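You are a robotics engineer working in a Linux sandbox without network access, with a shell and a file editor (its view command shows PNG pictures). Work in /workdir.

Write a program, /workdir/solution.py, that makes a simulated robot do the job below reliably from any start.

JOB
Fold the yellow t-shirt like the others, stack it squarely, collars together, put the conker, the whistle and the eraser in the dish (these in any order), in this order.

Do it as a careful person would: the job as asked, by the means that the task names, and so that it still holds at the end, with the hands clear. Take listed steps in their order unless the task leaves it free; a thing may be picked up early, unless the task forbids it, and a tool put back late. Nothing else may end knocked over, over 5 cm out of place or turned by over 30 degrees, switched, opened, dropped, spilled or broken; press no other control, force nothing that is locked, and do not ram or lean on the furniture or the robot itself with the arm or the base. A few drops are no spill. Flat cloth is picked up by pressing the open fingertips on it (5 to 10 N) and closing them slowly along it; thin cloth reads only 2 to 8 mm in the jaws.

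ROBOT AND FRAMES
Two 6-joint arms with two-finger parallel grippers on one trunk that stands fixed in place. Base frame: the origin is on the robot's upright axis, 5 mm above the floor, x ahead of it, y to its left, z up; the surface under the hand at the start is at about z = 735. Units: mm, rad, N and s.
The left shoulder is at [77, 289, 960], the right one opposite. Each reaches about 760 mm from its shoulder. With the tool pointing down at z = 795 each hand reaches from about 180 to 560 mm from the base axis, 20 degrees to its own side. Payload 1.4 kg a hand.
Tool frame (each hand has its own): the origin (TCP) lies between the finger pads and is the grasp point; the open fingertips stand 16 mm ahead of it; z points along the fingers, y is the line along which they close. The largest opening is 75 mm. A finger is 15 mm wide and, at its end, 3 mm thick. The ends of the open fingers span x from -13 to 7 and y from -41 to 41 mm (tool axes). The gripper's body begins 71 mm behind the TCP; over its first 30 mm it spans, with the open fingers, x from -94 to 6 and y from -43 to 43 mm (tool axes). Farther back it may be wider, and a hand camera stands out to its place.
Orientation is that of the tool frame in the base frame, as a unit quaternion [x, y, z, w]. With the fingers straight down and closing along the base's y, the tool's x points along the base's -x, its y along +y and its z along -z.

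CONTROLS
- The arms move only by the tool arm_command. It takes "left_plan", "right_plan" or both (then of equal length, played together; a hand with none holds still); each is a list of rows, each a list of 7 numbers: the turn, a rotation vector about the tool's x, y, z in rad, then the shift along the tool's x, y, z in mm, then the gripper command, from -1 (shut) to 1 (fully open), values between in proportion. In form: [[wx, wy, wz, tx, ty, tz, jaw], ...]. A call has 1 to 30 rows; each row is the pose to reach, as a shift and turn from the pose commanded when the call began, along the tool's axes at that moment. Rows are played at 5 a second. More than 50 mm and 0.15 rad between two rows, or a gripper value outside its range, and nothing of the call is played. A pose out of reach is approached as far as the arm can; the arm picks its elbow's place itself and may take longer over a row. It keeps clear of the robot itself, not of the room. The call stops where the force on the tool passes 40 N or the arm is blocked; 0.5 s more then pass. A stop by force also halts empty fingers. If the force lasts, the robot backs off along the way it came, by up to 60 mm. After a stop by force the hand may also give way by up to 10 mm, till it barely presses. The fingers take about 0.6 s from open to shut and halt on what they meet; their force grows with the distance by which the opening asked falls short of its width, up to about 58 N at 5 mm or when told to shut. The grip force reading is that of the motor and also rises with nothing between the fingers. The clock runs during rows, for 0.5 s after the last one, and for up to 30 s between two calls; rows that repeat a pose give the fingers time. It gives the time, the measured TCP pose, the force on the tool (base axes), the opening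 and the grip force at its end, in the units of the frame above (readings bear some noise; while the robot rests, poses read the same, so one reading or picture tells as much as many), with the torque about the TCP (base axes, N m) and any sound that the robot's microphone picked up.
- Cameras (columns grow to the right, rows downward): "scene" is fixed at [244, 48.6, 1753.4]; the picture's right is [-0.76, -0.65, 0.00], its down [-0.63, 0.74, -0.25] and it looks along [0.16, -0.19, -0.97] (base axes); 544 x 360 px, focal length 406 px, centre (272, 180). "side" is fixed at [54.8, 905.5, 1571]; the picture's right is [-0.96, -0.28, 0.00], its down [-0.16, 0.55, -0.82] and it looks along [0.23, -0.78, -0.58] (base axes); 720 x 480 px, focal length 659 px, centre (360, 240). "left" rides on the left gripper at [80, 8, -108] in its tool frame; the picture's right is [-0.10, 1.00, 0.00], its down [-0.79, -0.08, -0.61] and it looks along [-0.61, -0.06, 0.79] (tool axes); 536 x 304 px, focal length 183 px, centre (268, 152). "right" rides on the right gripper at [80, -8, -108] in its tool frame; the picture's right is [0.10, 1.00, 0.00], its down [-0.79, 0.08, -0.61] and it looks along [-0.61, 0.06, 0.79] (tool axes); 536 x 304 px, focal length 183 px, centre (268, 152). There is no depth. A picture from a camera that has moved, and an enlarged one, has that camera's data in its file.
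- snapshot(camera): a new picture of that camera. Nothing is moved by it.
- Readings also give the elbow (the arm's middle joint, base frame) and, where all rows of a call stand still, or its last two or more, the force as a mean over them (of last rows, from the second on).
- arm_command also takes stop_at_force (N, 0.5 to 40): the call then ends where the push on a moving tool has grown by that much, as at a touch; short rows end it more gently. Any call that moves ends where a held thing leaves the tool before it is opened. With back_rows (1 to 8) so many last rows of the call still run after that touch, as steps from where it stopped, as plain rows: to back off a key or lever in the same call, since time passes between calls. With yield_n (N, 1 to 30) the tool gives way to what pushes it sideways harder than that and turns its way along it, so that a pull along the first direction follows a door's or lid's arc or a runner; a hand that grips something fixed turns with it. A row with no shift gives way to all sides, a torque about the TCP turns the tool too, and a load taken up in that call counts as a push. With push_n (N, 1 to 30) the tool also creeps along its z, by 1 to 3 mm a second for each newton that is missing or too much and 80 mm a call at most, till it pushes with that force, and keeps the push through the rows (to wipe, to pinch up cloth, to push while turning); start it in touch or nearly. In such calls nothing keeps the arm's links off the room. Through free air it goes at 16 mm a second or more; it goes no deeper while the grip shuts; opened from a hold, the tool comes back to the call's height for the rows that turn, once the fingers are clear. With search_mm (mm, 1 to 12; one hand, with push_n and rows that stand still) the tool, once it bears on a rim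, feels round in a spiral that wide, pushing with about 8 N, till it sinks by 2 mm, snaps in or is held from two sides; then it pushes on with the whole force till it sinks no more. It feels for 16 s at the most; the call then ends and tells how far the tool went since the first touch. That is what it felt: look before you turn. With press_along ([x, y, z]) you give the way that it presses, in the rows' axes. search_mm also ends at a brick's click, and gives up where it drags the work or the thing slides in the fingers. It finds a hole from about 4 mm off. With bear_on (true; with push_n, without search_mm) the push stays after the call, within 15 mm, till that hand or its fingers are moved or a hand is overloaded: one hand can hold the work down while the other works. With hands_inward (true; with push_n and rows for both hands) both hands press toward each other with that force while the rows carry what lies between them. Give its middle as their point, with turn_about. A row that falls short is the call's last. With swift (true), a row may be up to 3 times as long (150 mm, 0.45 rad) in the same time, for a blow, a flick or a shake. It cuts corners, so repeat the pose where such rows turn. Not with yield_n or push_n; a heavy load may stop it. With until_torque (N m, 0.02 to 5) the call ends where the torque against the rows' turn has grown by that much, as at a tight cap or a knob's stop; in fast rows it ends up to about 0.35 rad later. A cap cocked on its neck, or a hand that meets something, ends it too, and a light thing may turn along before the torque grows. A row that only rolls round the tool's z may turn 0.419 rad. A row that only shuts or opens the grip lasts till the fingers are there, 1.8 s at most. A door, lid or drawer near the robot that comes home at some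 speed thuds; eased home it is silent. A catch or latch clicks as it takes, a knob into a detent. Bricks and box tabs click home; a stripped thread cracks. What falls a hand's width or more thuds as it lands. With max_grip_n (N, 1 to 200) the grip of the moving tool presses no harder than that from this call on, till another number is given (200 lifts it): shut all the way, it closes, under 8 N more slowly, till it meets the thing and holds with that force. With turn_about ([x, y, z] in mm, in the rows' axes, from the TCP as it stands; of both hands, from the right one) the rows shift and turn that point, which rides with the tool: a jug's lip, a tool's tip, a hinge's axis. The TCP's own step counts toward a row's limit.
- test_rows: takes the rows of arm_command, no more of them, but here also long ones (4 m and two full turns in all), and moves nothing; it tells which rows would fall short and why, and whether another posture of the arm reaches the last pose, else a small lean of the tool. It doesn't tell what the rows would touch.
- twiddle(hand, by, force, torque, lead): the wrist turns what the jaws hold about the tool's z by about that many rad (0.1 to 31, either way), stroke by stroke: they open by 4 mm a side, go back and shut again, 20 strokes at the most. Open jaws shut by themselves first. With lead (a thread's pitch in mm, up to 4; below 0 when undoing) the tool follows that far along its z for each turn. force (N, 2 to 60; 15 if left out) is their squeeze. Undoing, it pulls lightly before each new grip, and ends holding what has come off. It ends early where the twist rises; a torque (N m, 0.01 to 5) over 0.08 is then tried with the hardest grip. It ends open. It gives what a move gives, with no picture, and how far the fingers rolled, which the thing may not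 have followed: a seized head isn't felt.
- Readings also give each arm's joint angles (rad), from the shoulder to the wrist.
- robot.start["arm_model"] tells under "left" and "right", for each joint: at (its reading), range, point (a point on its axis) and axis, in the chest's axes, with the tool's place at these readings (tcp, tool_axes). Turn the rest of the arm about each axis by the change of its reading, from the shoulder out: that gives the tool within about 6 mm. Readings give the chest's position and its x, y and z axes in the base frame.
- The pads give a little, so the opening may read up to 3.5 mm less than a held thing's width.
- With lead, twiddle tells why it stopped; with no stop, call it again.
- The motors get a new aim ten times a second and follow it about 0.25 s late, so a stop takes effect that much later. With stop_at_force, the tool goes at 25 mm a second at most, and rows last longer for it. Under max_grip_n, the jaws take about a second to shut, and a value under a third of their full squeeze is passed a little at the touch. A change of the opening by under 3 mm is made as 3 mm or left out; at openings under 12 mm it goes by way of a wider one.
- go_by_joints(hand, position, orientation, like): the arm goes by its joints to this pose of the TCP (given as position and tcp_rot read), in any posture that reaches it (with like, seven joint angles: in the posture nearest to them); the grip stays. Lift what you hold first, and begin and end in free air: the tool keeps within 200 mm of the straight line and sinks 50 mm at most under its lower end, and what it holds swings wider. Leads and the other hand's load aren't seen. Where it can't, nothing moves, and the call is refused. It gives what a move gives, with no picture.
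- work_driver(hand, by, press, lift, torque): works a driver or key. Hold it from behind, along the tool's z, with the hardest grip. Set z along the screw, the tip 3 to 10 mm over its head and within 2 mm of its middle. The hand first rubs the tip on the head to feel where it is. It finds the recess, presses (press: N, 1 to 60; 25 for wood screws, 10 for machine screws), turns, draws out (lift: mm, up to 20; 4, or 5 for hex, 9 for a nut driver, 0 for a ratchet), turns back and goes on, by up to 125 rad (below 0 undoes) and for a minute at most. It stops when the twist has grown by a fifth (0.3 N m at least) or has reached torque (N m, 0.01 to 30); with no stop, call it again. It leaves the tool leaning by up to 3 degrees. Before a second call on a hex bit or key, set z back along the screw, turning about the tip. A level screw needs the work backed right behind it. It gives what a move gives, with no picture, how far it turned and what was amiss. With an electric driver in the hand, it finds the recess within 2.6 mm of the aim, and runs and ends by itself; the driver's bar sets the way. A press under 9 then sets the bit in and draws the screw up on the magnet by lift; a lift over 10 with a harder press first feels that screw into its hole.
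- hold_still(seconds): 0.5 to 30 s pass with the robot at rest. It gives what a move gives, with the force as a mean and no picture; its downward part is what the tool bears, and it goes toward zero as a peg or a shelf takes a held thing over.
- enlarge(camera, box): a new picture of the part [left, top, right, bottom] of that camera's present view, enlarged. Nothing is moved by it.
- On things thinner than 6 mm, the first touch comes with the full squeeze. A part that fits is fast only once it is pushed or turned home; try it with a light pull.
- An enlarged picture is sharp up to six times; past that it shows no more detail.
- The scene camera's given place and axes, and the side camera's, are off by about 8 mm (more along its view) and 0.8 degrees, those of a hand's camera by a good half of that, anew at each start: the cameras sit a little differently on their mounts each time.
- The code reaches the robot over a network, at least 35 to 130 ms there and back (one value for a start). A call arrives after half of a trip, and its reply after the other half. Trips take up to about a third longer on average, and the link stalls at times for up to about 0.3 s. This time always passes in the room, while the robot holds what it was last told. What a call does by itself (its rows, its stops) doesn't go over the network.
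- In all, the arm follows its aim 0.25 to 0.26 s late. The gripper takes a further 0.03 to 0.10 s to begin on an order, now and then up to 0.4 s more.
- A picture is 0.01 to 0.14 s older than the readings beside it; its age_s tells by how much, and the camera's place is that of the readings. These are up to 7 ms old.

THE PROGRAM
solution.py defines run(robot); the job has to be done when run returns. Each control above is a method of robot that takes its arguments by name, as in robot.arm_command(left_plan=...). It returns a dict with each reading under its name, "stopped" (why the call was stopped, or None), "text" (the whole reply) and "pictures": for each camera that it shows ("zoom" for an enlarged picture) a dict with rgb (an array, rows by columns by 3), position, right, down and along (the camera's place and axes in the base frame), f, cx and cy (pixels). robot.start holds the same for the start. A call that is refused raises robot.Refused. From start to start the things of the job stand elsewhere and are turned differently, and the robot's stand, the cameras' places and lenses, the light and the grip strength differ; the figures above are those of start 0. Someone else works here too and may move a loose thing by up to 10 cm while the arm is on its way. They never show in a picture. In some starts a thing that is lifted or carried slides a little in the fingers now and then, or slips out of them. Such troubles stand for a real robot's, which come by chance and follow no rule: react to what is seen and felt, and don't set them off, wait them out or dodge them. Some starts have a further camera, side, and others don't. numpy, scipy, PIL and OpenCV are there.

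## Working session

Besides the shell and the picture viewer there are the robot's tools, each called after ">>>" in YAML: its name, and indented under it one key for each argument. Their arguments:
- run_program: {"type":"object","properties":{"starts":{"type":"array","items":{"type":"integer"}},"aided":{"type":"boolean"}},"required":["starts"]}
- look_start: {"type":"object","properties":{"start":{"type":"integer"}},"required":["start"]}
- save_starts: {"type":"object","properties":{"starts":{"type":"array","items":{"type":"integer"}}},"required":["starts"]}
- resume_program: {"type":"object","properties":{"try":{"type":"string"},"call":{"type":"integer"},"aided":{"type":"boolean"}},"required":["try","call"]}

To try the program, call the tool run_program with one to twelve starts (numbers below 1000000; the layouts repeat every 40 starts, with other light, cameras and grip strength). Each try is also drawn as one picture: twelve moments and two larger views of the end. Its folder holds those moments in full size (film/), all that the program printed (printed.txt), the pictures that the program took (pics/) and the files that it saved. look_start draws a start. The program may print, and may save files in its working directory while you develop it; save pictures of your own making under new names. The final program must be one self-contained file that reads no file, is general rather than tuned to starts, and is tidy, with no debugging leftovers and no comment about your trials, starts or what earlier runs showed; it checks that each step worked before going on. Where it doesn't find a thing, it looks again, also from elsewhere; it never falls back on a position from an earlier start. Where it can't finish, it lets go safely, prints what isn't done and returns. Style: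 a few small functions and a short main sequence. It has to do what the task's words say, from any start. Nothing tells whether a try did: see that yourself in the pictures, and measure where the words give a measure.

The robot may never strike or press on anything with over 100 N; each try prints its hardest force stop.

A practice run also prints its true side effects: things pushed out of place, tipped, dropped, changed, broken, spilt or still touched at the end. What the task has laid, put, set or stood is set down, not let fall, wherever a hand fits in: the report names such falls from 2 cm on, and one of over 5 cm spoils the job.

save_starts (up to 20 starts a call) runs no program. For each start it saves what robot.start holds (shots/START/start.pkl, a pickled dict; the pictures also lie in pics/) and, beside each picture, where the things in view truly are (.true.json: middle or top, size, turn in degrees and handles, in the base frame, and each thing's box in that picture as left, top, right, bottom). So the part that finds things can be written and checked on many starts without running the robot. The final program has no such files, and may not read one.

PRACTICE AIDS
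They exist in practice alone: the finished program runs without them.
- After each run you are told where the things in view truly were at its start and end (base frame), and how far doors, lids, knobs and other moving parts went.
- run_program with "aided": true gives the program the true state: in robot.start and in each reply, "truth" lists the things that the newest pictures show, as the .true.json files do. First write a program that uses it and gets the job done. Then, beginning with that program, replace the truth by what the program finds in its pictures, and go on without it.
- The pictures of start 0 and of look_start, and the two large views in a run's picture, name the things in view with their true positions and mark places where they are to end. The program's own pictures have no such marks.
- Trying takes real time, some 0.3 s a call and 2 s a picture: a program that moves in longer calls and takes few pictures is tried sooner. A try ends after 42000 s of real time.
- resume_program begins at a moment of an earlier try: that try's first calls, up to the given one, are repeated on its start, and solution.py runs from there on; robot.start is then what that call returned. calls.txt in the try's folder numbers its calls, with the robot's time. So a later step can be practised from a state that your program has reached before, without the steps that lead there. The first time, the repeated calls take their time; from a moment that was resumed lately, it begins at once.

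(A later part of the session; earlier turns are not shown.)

```bash
cd /workdir && ls && ls dev tools runs | head -100 && cat dev/p1.py
```

```text
dev
pics
runs
shots
solution.py
start0
tools
view
dev:
e1.py
e2.py
e3.py
e4.py
keys.py
lib0.py
p1.py
p2.py

runs:
002_start2
003_start0
004_start0
004_start4
004_start9
006_start129
006_start169
006_start209
006_start249
006_start289
006_start329
006_start369
006_start409
006_start449
006_start49
006_start89
006_start9
007_start0
007_start10
007_start11
007_start13
007_start18
007_start3
007_start7
007_start9

tools:
cal1.py
cal2.py
col.py
coll.pkl
coll.py
coll2.py
fake.py
mont.py
ortho.py
stiff.py
tcal.py
tmpl.py
trk.py
truth.py
"""Fold the yellow t-shirt, stack it on the pile, then put the three small things in the dish.

Units are mm, N and s; headings and tilts are in degrees. A hand's place is that of its fingertips.
"""
from collections import namedtuple

import cv2
import numpy as np
from scipy.spatial import cKDTree
from scipy.spatial.transform import Rotation


class Trouble(Exception):
    """A step could not be done."""


# ---------------------------------------------------------------- arms

HANDS = ("left", "right")
SIDE = {"left": 1, "right": -1}
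MOUNT = {hand: np.array([60.0, 300.0 * side, 960.0]) for hand, side in SIDE.items()}
UP = np.array([0.0, 0.0, 1.0])
TIP = np.array([4.0, 0.0, 16.0])  # the fingertips, from the TCP in the tool's axes
BOOM = np.array([76.0, 0.0, -124.0])  # the hand's camera, from the fingertips
OPEN = 75.0
JOINT_MIN = np.array([-2.5, -1.5, 0.42, -1.5, 0.08, -2.02])
JOINT_MAX = np.array([2.5, 2.0, 3.0, 1.5, 3.06, 2.02])
JOINT_LAG = np.radians([0.22, 0.9, 0.58, 0.62, 0.48, 0.4])  # friction makes a joint trail by this
JOINT_STIFFNESS = np.array([80e3, 80e3, 80e3, 10e3, 10e3, 10e3])  # N mm / rad

Pose = namedtuple("Pose", "tip axes jaw press", defaults=(None, 0.0))


def unit(vector):
    return vector / np.linalg.norm(vector)


def turn(vector):
    return Rotation.from_rotvec(vector).as_matrix()


def turn_of(matrix):
    return Rotation.from_matrix(matrix).as_rotvec()


def level(heading):
    return np.array([np.cos(np.radians(heading)), np.sin(np.radians(heading)), 0.0])


def heading_of(vector):
    return np.degrees(np.arctan2(vector[1], vector[0]))


def tool_axes(heading, tilt=0.0):
    """Fingers down, leaning by tilt toward heading, and closing across it."""
    return turn(UP * np.radians(heading)) @ turn([0, -np.radians(tilt), 0]) @ np.diag([-1.0, 1.0, -1.0])


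def forward(hand, joints):
    """The fingertips, the tool's axes and the Jacobian at these six joint angles."""
    side = SIDE[hand]
    links = [(0, 0, 0), (20, 0, 0), (0, 0, 264), (245, 0, 60), (74, 0, 0), (0, 0, 0)]
    hinges = np.array([(0, 0, -side), (0, 1, 0), (0, 1, 0), (0, 1, 0), (0, 0, side), (-side, 0, 0)])
    place, frame, places, pins = MOUNT[hand], np.eye(3), [], []
    for link, hinge, angle in zip(links, hinges, joints - np.pi / 2 * np.array([0, 0, 1, 0, 1, 0])):
        place = place + frame @ link
        places.append(place)
        pins.append(frame @ hinge)
        frame = frame @ turn(hinge * angle)
    axes = frame @ [[0, 0, 1], [0, 1, 0], [-1, 0, 0]]
    tip = place + axes @ (TIP + [44, 0, 166.3])
    return tip, axes, np.vstack([np.cross(pins, tip - np.array(places)).T, np.transpose(pins)])


def inverse(hand, tip, axes):
    """The joint angles for a pose; one out of reach gives angles outside the joints' ranges."""
    wrist = tip - axes @ (TIP + [44, 0, 166.3]) - MOUNT[hand]
    out, fingers = unit(wrist * [1, 1, 0]), axes[:, 2]
    swivel = np.arcsin(np.clip(fingers @ np.cross(UP, out), -1, 1))
    pitch = (np.arctan2(fingers @ out, fingers[2]) + 1) % (2 * np.pi) - 1
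    ahead, above = wrist @ out - 20 - 74 * np.sin(pitch), wrist[2] - 74 * np.cos(pitch)
    upper, fore = 264.0, 252.2
    bend = np.arccos(np.clip((ahead**2 + above**2 - upper**2 - fore**2) / (2 * upper * fore), -1, 1))
    shoulder = np.arctan2(ahead, above) - np.arctan2(fore * np.sin(bend), upper + fore * np.cos(bend))
    elbow = bend + np.arctan2(60, 245)
    unrolled = np.cos(pitch) * out - np.sin(pitch) * UP
    roll = np.arctan2(np.cross(unrolled, axes[:, 0]) @ fingers, unrolled @ axes[:, 0])
    side = SIDE[hand]
    return np.array([-side * np.arctan2(out[1], out[0]), shoulder, elbow, pitch - shoulder - elbow,
                     np.pi / 2 + side * swivel, -side * roll])


class Arm:
    """One arm: where it is sent, and how far its joints and its camera are off their readings."""

    def __init__(self, hand, readings):
        self.hand = hand
        self.offsets = np.zeros(6)
        self.lag = np.zeros(6)
        self.jaw = readings[hand + "_finger_gap"]
        self.press = 0.0
        self.read(readings)
        self.joints = self.measured
        self.command = (self.tcp, self.tcp_axes)

    def read(self, readings):
        self.measured = np.delete(readings[self.hand + "_joint angles"], 2)
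        self.tcp = np.array(readings[self.hand + "_position"], float)
        self.tcp_axes = Rotation.from_quat(readings[self.hand + "_tcp_rot"]).as_matrix()
        self.gap = readings[self.hand + "_finger_gap"]

    @property
    def goal(self):
        return Pose(*forward(self.hand, self.joints + self.offsets)[:2], self.jaw, self.press)

    @property
    def tip(self):
        return forward(self.hand, self.measured + self.offsets)[0]

    def bearing(self, point):
        return heading_of(point - MOUNT[self.hand])

    def solve(self, tip, axes):
        return inverse(self.hand, tip, axes) - self.offsets

    def reaches(self, tip, axes, spare=0.05):
        joints = self.solve(tip, axes)
        return bool(np.all(joints > JOINT_MIN + spare) and np.all(joints < JOINT_MAX - spare))

    def leaned(self, tip, axes, jaw=None):
        """The pose with the tool leaned out or in just as far as the reach demands."""
        for angle in sorted(range(-60, 92, 2), key=abs):
            leaning = turn(level(self.bearing(tip) - 90) * np.radians(angle)) @ axes
            if self.reaches(tip, leaning, 0.08):
                return Pose(tip, leaning, jaw)
        raise Trouble(f"the {self.hand} hand cannot reach {np.round(tip)}")

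    def straight(self, start, end, count):
        """Steps (six joints, jaw, press) along a straight line."""
        twist, steps = turn_of(end.axes @ start.axes.T), []
        for part in np.arange(1, count + 1) / count:
            tip, jaw, press = (start[k] + part * (end[k] - start[k]) for k in (0, 2, 3))
            axes = turn(part * twist) @ start.axes
            if not self.reaches(tip, axes, 0.0):
                axes = self.leaned(tip, axes).axes
            steps.append(np.r_[self.solve(tip, axes), jaw, press])
        return steps

    def commands(self, steps):
        """For each step the TCP pose to command, which makes up for friction and adds the press."""
        joints, lag, commands = self.joints, self.lag, []
        for step in steps:
            lag = np.clip(lag + np.clip((step[:6] - joints) / 0.006, -1, 1), -1, 1)
            joints = step[:6]
            give = -forward(self.hand, joints)[2][2] * step[7] / JOINT_STIFFNESS
            aim = np.clip(joints + lag * JOINT_LAG + give, JOINT_MIN, JOINT_MAX)
            tip, axes, _ = forward(self.hand, aim)
            commands.append((tip - axes @ TIP, axes, lag, step))
        return commands

    def rows(self, commands):
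        origin, frame = self.command
        return [np.r_[turn_of(frame.T @ axes), frame.T @ (tcp - origin),
                      np.clip(2 * step[6] / OPEN - 1, -1, 1)].tolist() for tcp, axes, _, step in commands]

    def sent(self, command):
        *self.command, self.lag, step = command
        self.joints, self.jaw, self.press = step[:6], step[6], step[7]


class Body:
    """Both arms, moved together."""

    def __init__(self, robot):
        self.robot = robot
        self.arms = {hand: Arm(hand, robot.start) for hand in HANDS}
        self.left, self.right = self.arms.values()

    def read(self, readings):
        for arm in self.arms.values():
            arm.read(readings)

    def glide(self, speed=120.0, **paths):
        """Move each named hand straight through its poses (one, or a list), in step with the other."""
        paths = {hand: path if isinstance(path, list) else [path] for hand, path in paths.items()}
        last = {hand: self.arms[hand].goal for hand in paths}
        steps = {hand: [] for hand in paths}
        for poses in zip(*paths.values()):
            ends = {hand: pose if pose.jaw is not None else pose._replace(jaw=last[hand].jaw)
                    for hand, pose in zip(paths, poses)}
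            seconds = max(max(np.linalg.norm(end.tip - last[hand].tip) / speed,
                              np.linalg.norm(turn_of(end.axes @ last[hand].axes.T)) / 0.6)
                          for hand, end in ends.items())
            for hand, end in ends.items():
                steps[hand] += self.arms[hand].straight(last[hand], end, int(5 * seconds) + 1)
            last = ends
        self.play(steps)

    def swing(self, **poses):
        """Move each named hand to a pose by its joints, through free air."""
        spans = {}
        for hand, pose in poses.items():
            arm = self.arms[hand]
            jaw = arm.jaw if pose.jaw is None else pose.jaw
            spans[hand] = np.r_[arm.joints, arm.jaw, 0], np.r_[arm.solve(pose.tip, pose.axes), jaw, 0]
        count = max(int(np.abs(end - start)[:6].max() / 0.1) + 1 for start, end in spans.values())
        self.play({hand: np.linspace(*span, count + 1)[1:] for hand, span in spans.items()})

    def play(self, steps):
        """Play joint steps, halving any that is too long for one row."""
        arms = [self.arms[hand] for hand in steps]
        steps = [[np.r_[arm.joints, arm.jaw, arm.press], *steps[arm.hand]] for arm in arms]
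        for _ in range(8):
            commands = [arm.commands(own[1:]) for arm, own in zip(arms, steps)]
            too_long = {k for arm, own in zip(arms, commands) for k, (a, b) in enumerate(zip([arm.command] + own, own))
                        if np.linalg.norm(b[0] - a[0]) > 48 or np.linalg.norm(turn_of(b[1] @ a[1].T)) > 0.14}
            if not too_long:
                break
            for k in sorted(too_long, reverse=True):
                for own in steps:
                    own.insert(k + 1, (own[k] + own[k + 1]) / 2)
        for first in range(0, len(commands[0]), 30):
            self.send(arms, [own[first:first + 30] for own in commands])

    def send(self, arms, commands):
        reply = self.robot.arm_command(**{arm.hand + "_plan": arm.rows(own) for arm, own in zip(arms, commands)})
        self.read(reply)
        for arm, own in zip(arms, commands):
            arm.sent(own[-1])
        fault = reply["stopped"] or next((reply[key] for key in reply if "out of reach" in key), None)
        if fault:
            for arm in arms:
                self.regain(arm)
            raise Trouble(f"a move ended early: {fault}")

    def regain(self, arm):
        """After a move that ended early, give the arm a known command again, just above where it is."""
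        tcp, axes = arm.tcp + 5 * UP, arm.tcp_axes
        try:
            self.read(self.robot.go_by_joints(hand=arm.hand, position=tcp.tolist(),
                                              orientation=Rotation.from_matrix(axes).as_quat().tolist(),
                                              like=np.insert(arm.measured, 2, 0).tolist()))
        except self.robot.Refused:
            tcp = arm.tcp
        arm.command, arm.joints, arm.press = (tcp, axes), inverse(arm.hand, tcp + axes @ TIP, axes), 0.0
```

```bash
cd /workdir && cat dev/p2.py
```

```text
# ---------------------------------------------------------------- pictures

class Frame(namedtuple("Frame", "origin heading")):
    """A level frame: along its heading, to the left of it, and up."""

    def at(self, along, left, up=0.0):
        return self.world([along, left, up])

    def world(self, points):
        return self.origin + points @ turn(UP * np.radians(self.heading)).T

    def local(self, points):
        return (points - self.origin) @ turn(UP * np.radians(self.heading))


# Tests on log(red / green), log(blue / green) and log(green), each taken against the table top's.
COLOURS = {
    "table": lambda r, b, v: (abs(r) < 0.055) & (abs(b) < 0.06),
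    "yellow": lambda r, b, v: (abs(r - 0.21) < 0.13) & (b < -0.33),
    "print": lambda r, b, v: (r > 0.5) & (b < -0.12),
    "green": lambda r, b, v: (r < -0.03) & (r > -0.3) & (b < -0.15),
    "dish": lambda r, b, v: (r < -0.2) & (abs(b + 0.03) < 0.09),
    "warm": lambda r, b, v: (r > 0.27) & (b > -0.3),
}


def grown(mask, by):
    return cv2.dilate(mask.astype(np.uint8), np.ones((2 * by + 1, 2 * by + 1), np.uint8)) > 0


def shrunk(mask, by):
    return ~grown(~mask, by)


def log_colour(rgb):
    red, green, blue = np.log(cv2.GaussianBlur(np.float32(rgb), (0, 0), 0.8) + 2).transpose(2, 0, 1)
    return np.dstack([red - green, blue - green, green])


def table_colour(rgb):
    """The table top's colour in this camera, told from the greys by its distance to the shirt's yellow."""
    colour = log_colour(rgb).reshape(-1, 3)
    r, b, _ = colour.T
    yellow = (b < -0.29) & (abs(r - 0.1) < 0.12)
    expected = np.median(r[yellow]) - 0.2 if yellow.sum() > 300 else -0.1
    table = (abs(r - expected) < 0.06) & (abs(b - 0.05) < 0.1)
    return np.median(colour[table], axis=0) if table.sum() > 300 else np.array([-0.1, 0.05, 4.9])


class Picture(namedtuple("Picture", "camera joints rgb colour position axes focal centre")):
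    """A picture and its camera; the columns of axes are the picture's right, down and depth."""

    def mask(self, name):
        return COLOURS[name](*self.colour.transpose(2, 0, 1))

    def moved(self, error):
        return self._replace(position=self.position + self.axes @ error[:3], axes=self.axes @ turn(error[3:]))

    def project(self, points):
        seen = (points - self.position) @ self.axes
        return self.centre + self.focal * seen[..., :2] / np.maximum(seen[..., 2:], 1e-3)

    def sample(self, image, points):
        """The image's values at a grid of points; zero where they are out of view."""
        pixels = np.float32(np.clip(self.project(points) - 0.5, -9, 9999))
        return cv2.remap(np.float32(image), pixels, None, cv2.INTER_LINEAR)

    def border(self, inner, outer):
        """Pixels, to a fraction, where the colour is halfway between two neighbouring regions."""
        image = cv2.GaussianBlur(np.float32(self.rgb), (0, 0), 0.7)
        masks = [shrunk(self.mask(name), 1) for name in (inner, outer)]
        one, other = (cv2.GaussianBlur(image * mask[..., None], (0, 0), 2)
                      / (cv2.GaussianBlur(np.float32(mask), (0, 0), 2)[..., None] + 1e-9) for mask in masks)
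        side = ((image - (one + other) / 2) * (one - other)).sum(-1)
        near = (grown(masks[0], 5) & grown(masks[1], 5))[:-1, :-1]
        here, found = side[:-1, :-1], []
        for beside, step in ((side[:-1, 1:], (1, 0)), (side[1:, :-1], (0, 1))):
            crossing = near & (here * beside < 0)
            part = here[crossing] / (here - beside)[crossing]
            found.append(np.argwhere(crossing)[:, ::-1] + 0.5 + np.outer(part, step))
        return np.vstack(found)


class Eyes:
    """Takes pictures, and corrects their cameras' places by what has been learnt of their errors."""

    def __init__(self, body):
        self.body = body
        self.errors = {camera: np.zeros(6) for camera in ("scene", *HANDS)}
        self.table = {}

    def take(self, camera, box=None):
        robot, arm = self.body.robot, self.body.arms.get(camera)
        data = (robot.enlarge(camera=camera, box=box)["pictures"]["zoom"] if box
                else robot.snapshot(camera=camera)["pictures"][camera])
        if camera not in self.table:
            self.table[camera] = table_colour(data["rgb"])
        axes = Rotation.from_matrix(np.transpose([data["right"], data["down"], data["along"]])).as_matrix()
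        return Picture(camera, arm and arm.measured, data["rgb"], log_colour(data["rgb"]) - self.table[camera],
                       np.array(data["position"], float), axes, data["f"], np.array([data["cx"], data["cy"]]))

    def corrected(self, picture):
        if picture.camera in HANDS:
            read_tip, read_axes, _ = forward(picture.camera, picture.joints)
            tip, axes, _ = forward(picture.camera, picture.joints + self.body.arms[picture.camera].offsets)
            twist = axes @ read_axes.T
            picture = picture._replace(position=tip + twist @ (picture.position - read_tip), axes=twist @ picture.axes)
        return picture.moved(self.errors[picture.camera])

    def look(self, camera, box=None):
        return self.corrected(self.take(camera, box))


class Chart:
    """A level grid round a frame's origin, on which pictures are laid out as seen from above."""

    def __init__(self, frame, reach_along, reach_left, step):
        self.frame, self.step, self.corner = frame, step, -np.array([reach_along, reach_left])
        along, left = np.meshgrid(np.arange(-reach_along, reach_along, step), np.arange(-reach_left, reach_left, step))
        self.points = frame.world(np.dstack([along, left, np.zeros_like(along)]))

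    def share(self, picture, name):
        return picture.sample(picture.mask(name), self.points)

    def places(self, cells):
        """The base-frame points of cells given as (column, row)."""
        flat = self.corner + np.reshape(cells, (-1, 2)) * self.step
        return self.frame.world(np.c_[flat, np.zeros(len(flat))])


# ---------------------------------------------------------------- the spread shirt as a gauge

def mirrored(half):
    return np.vstack([half, np.array(half)[::-1] * [1, -1]])


def dotted(outline, height):
    corners = np.c_[outline, np.full(len(outline), height)]
    return np.vstack([np.linspace(a, b, int(np.linalg.norm(b - a)) + 1, endpoint=False)
                      for a, b in zip(corners, np.roll(corners, -1, axis=0))])


# The shirt's pattern from the middle of its hem: toward the collar, and to the left.
SHIRT = mirrored([(0, 166.5), (264, 167), (247.5, 204), (337, 260), (347, 254), (400, 163), (409, 143),
                  (440, 65), (453, 54), (443, 45), (438, 30), (436, 10)])
APPLE = mirrored([(289 + 44.7 * np.sin(a), 18 + 27 * np.cos(a)) for a in np.radians(range(-130, 131, 10))])
SHIRT_LINES = {("yellow", "table"): dotted(SHIRT, 2.5), ("print", "yellow"): dotted(APPLE, 3.5)}
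FINGER_ENDS = np.array([[1.5, -38.8, 0], [1.5, 38.8, 0]])  # of the open hand, from the fingertips' middle
TABLE_HEIGHT = 740.0  # roughly


def spot_shirt(pictures):
    """Roughly where the spread shirt lies, or None."""
    chart = Chart(Frame(np.array([550.0, 200.0, TABLE_HEIGHT]), 0.0), 600, 750, 5.0)
    evidence = np.clip(sum(chart.share(p, "yellow") - chart.share(p, "table") for p in pictures), -1, 1)
    matches = []
    for heading in range(-40, 41, 2):
        hem = Frame(-225 * level(heading), heading)
        inside = cv2.fillPoly(np.zeros((140, 140), np.float32), [np.int32(hem.world(dotted(SHIRT, 0))[:, :2] / 5 + 70.5)], 1)
        _, score, _, cell = cv2.minMaxLoc(cv2.matchTemplate(evidence, 2 * inside - grown(inside, 6), cv2.TM_CCORR))
        matches.append((score / inside.sum(), heading, chart.places(np.add(cell, 70))[0] + hem.origin))
    score, heading, origin = max(matches, key=lambda match: match[0])
    return Frame(origin, heading) if score > 0.35 else None


def linearised(function, values):
    result = function(values)
    return result, np.array([function(values + nudge) - result for nudge in 1e-4 * np.eye(len(values))]) / 1e-4


def register(picture, shirt):
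    """Where the camera must be for the shirt's lines to fall on those seen: (position, axes, covariance)."""
    lines = [(picture.border(*colours), shirt.world(dots)) for colours, dots in SHIRT_LINES.items()]
    error, prior = np.zeros(6), np.diag(np.repeat([30.0, 0.1], 3) ** -2)
    for scale in (20, 20, 12, 8, 5, 3, 2, 1, 1, 1):
        camera, normal, gradient = picture.moved(error), prior.copy(), prior @ error
        for seen, dots in lines:
            pixels = camera.project(dots)
            distance, nearest = cKDTree(pixels).query(seen)
            seen, nearest = seen[distance < 4 * scale + 4], nearest[distance < 4 * scale + 4]
            across = (pixels[nearest] - pixels[nearest - 1])[:, ::-1] * [1, -1]
            across /= np.linalg.norm(across, axis=1, keepdims=True) + 1e-9
            miss, slopes = linearised(lambda e: ((picture.moved(e).project(dots[nearest]) - seen) * across).sum(1), error)
            weighted = slopes * 0.1 / (scale**2 + miss**2)
            normal += weighted @ slopes.T
            gradient += weighted @ miss
        error -= np.linalg.solve(normal, gradient)
    camera = picture.moved(error)
    return shirt.local(camera.position), turn(-UP * np.radians(shirt.heading)) @ camera.axes, np.linalg.inv(normal)


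def finger_ends(picture):
    tip, axes, _ = forward(picture.camera, picture.joints)
    return tip + FINGER_ENDS @ axes.T


def see_finger_ends(pictures):
    """The pixels of the open fingers' ends: the tops of what is dark in all of one hand's pictures."""
    light, found = np.max([picture.rgb[..., 1] for picture in pictures], axis=0), []
    for column, row in np.int32(pictures[0].project(finger_ends(pictures[0]))):
        patch = cv2.resize(light[row - 22:row + 28, column - 22:column + 22], None, fx=4, fy=4)
        dark = np.uint8(patch < 0.6 * np.percentile(patch, 3) + 0.4 * np.median(patch))
        _, labels, sizes, _ = cv2.connectedComponentsWithStats(dark)
        rows, columns = np.nonzero(labels == 1 + np.argmax(sizes[1:, 4]))
        found.append([column - 22 + (columns[rows < rows.min() + 6].mean() + 0.5) / 4, row - 22 + rows.min() / 4])
    return np.array(found)


def adjust(eyes, shirt, views):
    """Fit the shirt's place, the joints' offsets and the cameras' errors to the registered views."""
    arms = eyes.body.arms
    play = np.diag(np.repeat([1.5, 0.004], 3) ** 2)
    whiteners = [np.linalg.inv(np.linalg.cholesky(spread + play * (p.camera in HANDS))) for p, _, _, spread in views]
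    own = [[view[0] for view in views if view[0].camera == hand] for hand in HANDS]
    fingers = [(pictures[-1], see_finger_ends(pictures)) for pictures in own if len(pictures) > 3]
    usual = {hand: forward(hand, inverse(hand, MOUNT[hand] + [320, 0, -100], tool_axes(0)))[2] for hand in HANDS}

    def adopt(values):
        eyes.errors = dict(zip(("scene", *HANDS), values[4:22].reshape(3, 6)))
        arms["left"].offsets, arms["right"].offsets = values[22:].reshape(2, 6)
        return Frame(values[:3], np.degrees(values[3]))

    def misfit(values):
        place = adopt(values)
        parts = [[(place.origin[2] - TABLE_HEIGHT) / 12]]
        parts += [error / np.repeat([8, 0.014], 3) * (1 + (camera in HANDS)) for camera, error in eyes.errors.items()]
        parts += [usual[hand] @ arm.offsets / np.repeat([5, 0.05], 3) for hand, arm in arms.items()]
        parts += [(p.moved(eyes.errors[p.camera]).project(finger_ends(p)) - seen).ravel() for p, seen in fingers]
        for (picture, position, axes, _), whitener in zip(views, whiteners):
            camera = eyes.corrected(picture)
            parts.append(whitener @ np.r_[(place.world(position) - camera.position) @ camera.axes,
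                                          turn_of(camera.axes.T @ turn(UP * values[3]) @ axes)])
        return np.concatenate(parts)

    guess = np.concatenate([shirt.origin, [np.radians(shirt.heading)], *eyes.errors.values(),
                            *(arm.offsets for arm in arms.values())])
    for tolerance in (30, 5, 3, 3):
        miss, slopes = linearised(misfit, guess)
        weighted = slopes / (1 + (miss / tolerance) ** 2)
        guess = guess - np.linalg.solve(weighted @ slopes.T, weighted @ miss)
    return adopt(guess)
```

```bash
cd /workdir && cat dev/e4.py && cat dev/keys.py | head -30 && cat tools/fake.py && cat tools/tcal.py && cat tools/truth.py
```

```text
import sys
def run(robot):
    sys.stdout=open('out.txt','w',buffering=1)
    b=Bot(robot); T={t['name']:t for t in robot.start['truth']}
    P,yaw=shirt_frame(T); s=start_id(robot); z=P(0,0)[2]
    rec=[]
    def shot(h,tag):
        r=robot.snapshot(camera=h); rec.append(dict(h=h,tag=tag,pic=r['pictures'][h],truth=r.get('truth'),r={k:v for k,v in b.r.items() if k not in('pictures','truth')},cmd=b.cmd[h]))
    def goto(h,pose,**kw):
        r=b.go(speed=240,turn=0.7,hold=1,**{h:pose},**kw)
        if r['stopped'] or any('out of reach' in k for k in r):
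            p,R=b.pose(h)
            try:
                b.r=robot.go_by_joints(hand=h,position=list(map(float,p+UP*20)),orientation=list(map(float,Rot.from_matrix(R).as_quat()))); b.cmd[h]=(p+UP*20,R); print('RESYNC',b.r['text'])
            except robot.Refused as e: print('refused',e); b.cmd[h]=(p,R)
    PARK={'left':([130,620,1010],ori(78,20),None),'right':([130,-620,1010],ori(-78,20),None)}
    for h in HANDS: shot(h,'start')
    b.go(speed=240,turn=0.7,left=[([350,330,1010],ori(5,20),None),PARK['left']],right=[([350,-330,1010],ori(-5,20),None),PARK['right']])
    wide={c:robot.snapshot(camera=c) for c in('scene','side') if c in robot.start['pictures']}
    wide['zoom']=b.zoom('scene',P(225,0),300)
    c=P(230,0)
    L=[(250,0,200,0,0),(100,0,150,0,-15),(250,-100,150,-30,20),(250,100,150,30,20),(380,-94,100,-10,48),(330,-94,50,0,40),(215,0,60,-60,20),(215,0,60,0,0),(215,0,60,60,0),(100,-100,60,-45,0),(300,-200,280,-30,80),(300,-200,80,-30,40),(250,0,200,0,0)]
    Rr=[(100,-250,200,45,20),(100,-250,120,70,10),(60,-200,100,90,30),(30,-120,50,70,40),(60,-160,60,30,40),(215,-200,60,45,40),(215,-220,100,80,40),(150,-330,100,0,0),(150,-330,100,60,0),(150,-330,100,120,0),(60,-120,300,65,75),(100,-250,200,45,20)]
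    for h,W in(('left',L),('right',Rr)):
        sg=1 if h=='left' else -1
        goto(h,([350,330*sg,1010],ori(5*sg,20),None))
        for a,bb,hh,y,t in W:
            goto(h,to(h,P(a,bb,hh),ori(y,t),75)); shot(h,'air')
        spots=[((120,215),0,0),((170,215),10,30)] if h=='left' else [((200,-190),45,25),((200,-190),70,32)]
        for (a,bb),y,t in spots:
            p=P(a,bb); R=lean(h,p,ori(y,t))
            goto(h,to(h,p+UP*90,R,0)); goto(h,at(p+UP*25,R,0)); shot(h,'hover')
            for d in(12,6,0,-6,-12,-18,-24):
                goto(h,at(p+UP*d,R,0)); shot(h,'touch%d'%d)
            goto(h,to(h,p+UP*90,R,75))
        goto(h,[([350,330*sg,1010],ori(5*sg,20),None),PARK[h]])
    pickle.dump(dict(rec=rec,wide=wide,T=T,start=robot.start),open('cal.pkl','wb'))
    b.go(speed=240,turn=0.7,left=([350,330,1010],ori(5,20),None),right=([350,-330,1010],ori(-5,20),None))
    rng=np.random.default_rng(s); U=rng.uniform; tests=[]
    def test(plans):
        args={}
        for h,rows in plans.items():
            p0,R0=b.cmd[h]
            args[h+'_plan']=[[*map(float,Rot.from_matrix(R0.T@R).as_rotvec()),*map(float,R0.T@(p-p0)),0.] for p,R,j in rows]
        try: r=robot.test_rows(**args)
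        except robot.Refused as e: r={'refused':str(e)}
        tests.append((plans,{k:v for k,v in r.items() if k not in('truth','pictures')}))
    for k in range(120):
        m=k%4
        for _ in range(200):
            if m==0:
                zz=z+U(0,380)*(rng.random()<0.6); y=U(0,330); x=U(240,400)
                l=to('left',[x+U(330,380),y+U(-60,80),zz],ori(U(-25,15),U(25,50)+(zz-z)/12)); R=ori(U(0,90),U(10,45)+(zz-z)/9)
                rr=[at([x,-50,zz],R),at([x,y+U(0,80),zz],R)]; pl={'left':[l,l],'right':rr}
            elif m==1:
                zz=z+U(0,320); x=U(400,720); y=U(-250,250); t=U(10,45)+(zz-z)/7
                Rl=ori(U(-90,0),t+U(-20,10))@rv([0,0,U(-.6,.6)]); R=ori(U(0,90),t)@rv([0,0,U(-.6,.6)])
                pl={'left':[at([x,y+170,zz],Rl),at([x,y+5,zz],Rl)],'right':[at([x,y-170,zz],R),at([x,y-5,zz],R)]}
            elif m==2:
                h=HANDS[rng.integers(2)]; R=ori(U(-100,100),U(-15,50)); y=U(-320,300); zz=z+U(0,200)*(rng.random()<0.6)
                pl={h:[at([400,y,zz],R),at([170,y,zz],R)]}
            else:
                h=HANDS[rng.integers(2)]; a=U(-.8,.8); e=np.array([np.cos(a),np.sin(a),0]); R=ori(np.degrees(a)+U(-40,40),U(0,100))@rv([0,0,U(-.6,.6)]); p=MOUNT[h]+e*U(350,600)+UP*U(-220,150)
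                w=rng.normal(size=3); w*=1.8/np.linalg.norm(w)
                pl={h:[at(p,R),at(p+e*400,R) if k%8==3 else at(p,rv(w)@R)]}
            if all(okpose(h,*r[:2]) for h in pl for r in(pl[h] if m<3 else pl[h][:1])): break
        test(pl)
    pickle.dump(tests,open('tests.pkl','wb'))
    sys.stdout=sys.__stdout__
KEYS={244.0: 0, 288.2: 1, 217.4: 2, 300.8: 3, 880.2: 4, 328.1: 5, 138.5: 6, 161.8: 7, 324.4: 8, 100.5: 9, 109.5: 10, 656.5: 11, 410.4: 12, 225.0: 13, 35.1: 14, 336.0: 15, 305.8: 16, 794.6: 17, 877.0: 18, 222.1: 19, 204.7: 41, 277.3: 42, 298.3: 46, 203.3: 49, 343.9: 52, 248.8: 54, 478.9: 59, 175.4: 82, 359.7: 89, 268.0: 99, 691.1: 129, 525.3: 169, 274.9: 209, -1.9: 249, 141.9: 289, 95.4: 329, 202.4: 369, 242.5: 409, 122.9: 449, 74.4: 489}
def start_id(robot):
    p=robot.start['pictures'].get('scene') or robot.snapshot(camera='scene')['pictures']['scene']
    return KEYS.get(float(p['position'][0]))
"""dry run: kinematic stand-in for the robot, to catch slips in the code and poses out of reach"""
import sys,os,importlib.util; sys.path[:0]=['/workdir/tools','/workdir/dev']
from truth import *
import lib0
from lib0 import Rot,rv,ik,okpose
class Fake:
    class Refused(Exception): pass
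    def __init__(s,n):
        s.start=start(n); s.T=list(truth(n).values()); s.start['truth']=s.T; s.r=dict(s.start); s.t=0
        s.p={h:(np.array(s.r[h+'_position']),Rot.from_quat(s.r[h+'_tcp_rot']).as_matrix()) for h in lib0.HANDS}
    def arm_command(s,left_plan=None,right_plan=None,**kw):
        s.r=r=dict(s.r)
        for h,pl in(('left',left_plan),('right',right_plan)):
            if not pl: continue
            assert len(pl)<=30
            p0,R0=s.p[h]; prev=np.zeros(7); bad=None
            for row in map(np.array,pl):
                if not kw.get('swift'): assert np.linalg.norm((row-prev)[3:6])<=50 and (Rot.from_rotvec(row[:3])*Rot.from_rotvec(prev[:3]).inv()).magnitude()<=0.15,(row,prev)
                prev=row; p,R=p0+R0@row[3:6],R0@rv(row[:3])
                if not okpose(h,p,R,514): bad=(p,*ik(h,p,R))
            if bad: print('!!REACH',h,*bad)
            s.p[h]=(p,R); r[h+'_position']=list(p); r[h+'_tcp_rot']=list(Rot.from_matrix(R).as_quat()); r[h+'_finger_gap']=max(4,(row[6]+1)*37.5); r[h+'_joint angles']=list(ik(h,p,R)[0]); n=len(pl)
        s.t+=n*.2+.6; r['clock']=s.t
        r.pop('arm_model',None)
        return r
    def snapshot(s,camera): return {'truth':s.T,'pictures':{camera:s.start['pictures'][camera]}}
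    def enlarge(s,camera,box): return {'truth':s.T,'pictures':{'zoom':s.start['pictures'][camera]}}
    def test_rows(s,**k): return {}
    def hold_still(s,seconds): return s.r
if __name__=='__main__':
    sp=importlib.util.spec_from_file_location('sol','/workdir/solution.py'); m=importlib.util.module_from_spec(sp); sp.loader.exec_module(m)
    os.chdir('/tmp')
    for n in sys.argv[1:]:
        f=Fake(int(n)); print('!!START',n); m.run(f); print('!!time',f.t)
import sys,time,pickle,glob; sys.path[:0]=['/workdir/tools','/workdir/dev']
import lib0
exec(open('/workdir/dev/p1.py').read()+open('/workdir/dev/p2.py').read())
class R:
    def snapshot(s,camera): return {'pictures':{camera:s.pic}}
FE=[]
for f in sorted(glob.glob('/workdir/runs/007_*/cal.pkl')):
    d=pickle.load(open(f,'rb')); r=R(); r.start=d['start']; body=Body(r); eyes=Eyes(body); P,yaw=lib0.shirt_frame(d['T']); t0=time.time()
    r.pic=d['wide']['scene']['pictures']['scene']; p=eyes.take('scene'); sh=spot_shirt([p]); print(f[-16:],'coarse',sh.origin-P(0,0),round(sh.heading-yaw,1),end=' ')
    views=[(p,*register(p,sh))]; A=[x for x in d['rec'] if x['tag']=='air']
    def get(x): body.read(x['r']); r.pic=x['pic']; return eyes.take(x['h'])
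    for k in(0,1,2,5,6,8,13,14,18,20,22): p=get(A[k]); views.append((p,*register(p,sh)))
    sh=adjust(eyes,sh,views); print('fine',sh.origin-P(0,0),round(sh.heading-yaw,1),'%.1fs'%(time.time()-t0))
    for h in HANDS:
        ps=[v[0] for v in views if v[0].camera==h]; FE.append((see_finger_ends(ps)-ps[0].project(finger_ends(ps[0]))).ravel())
        zs=[]
        for x in d['rec']:
            if x['h']==h and x['tag']=='touch-18': body.read(x['r']); zs.append(body.arms[h].tip[2]-sh.origin[2])
        E=[]
        for k in((3,7,9) if h=='left' else(15,17,19)):
            p=eyes.corrected(get(A[k])); pos,ax,C=register(p,sh); E.append(np.r_[sh.world(pos)-p.position,np.degrees(turn_of(turn(UP*np.radians(sh.heading))@ax@p.axes.T))])
        print('   ',h[0],np.degrees(body.arms[h].offsets),eyes.errors[h][:3],'touch',np.array(zs),'heldout',np.median(np.abs(E),0))
print(np.mean(FE,0),np.std(FE,0))
import json,glob,sys,numpy as np,pickle
def truth(s):
    T={}
    for f in sorted(glob.glob(f'/workdir/shots/{s}/pics/*.true.json')):
        for t in json.load(open(f))['things']: T.setdefault(t['name'],t)
    return T
def start(s): return pickle.load(open(f'/workdir/shots/{s}/start.pkl','rb'))
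if __name__=='__main__':
  for s in map(int,sys.argv[1:]):
    T=truth(s); d=start(s)
    print('==',s,d['left_position'],d['right_position'],d['chest position'],{c:(list(map(float,p['position'])),p['f'],p['rgb'].shape) for c,p in d['pictures'].items() if c in('scene','side')})
    for n,t in T.items():
        print('  ',{k:v for k,v in t.items() if k not in('box','corners','tilt')})
```

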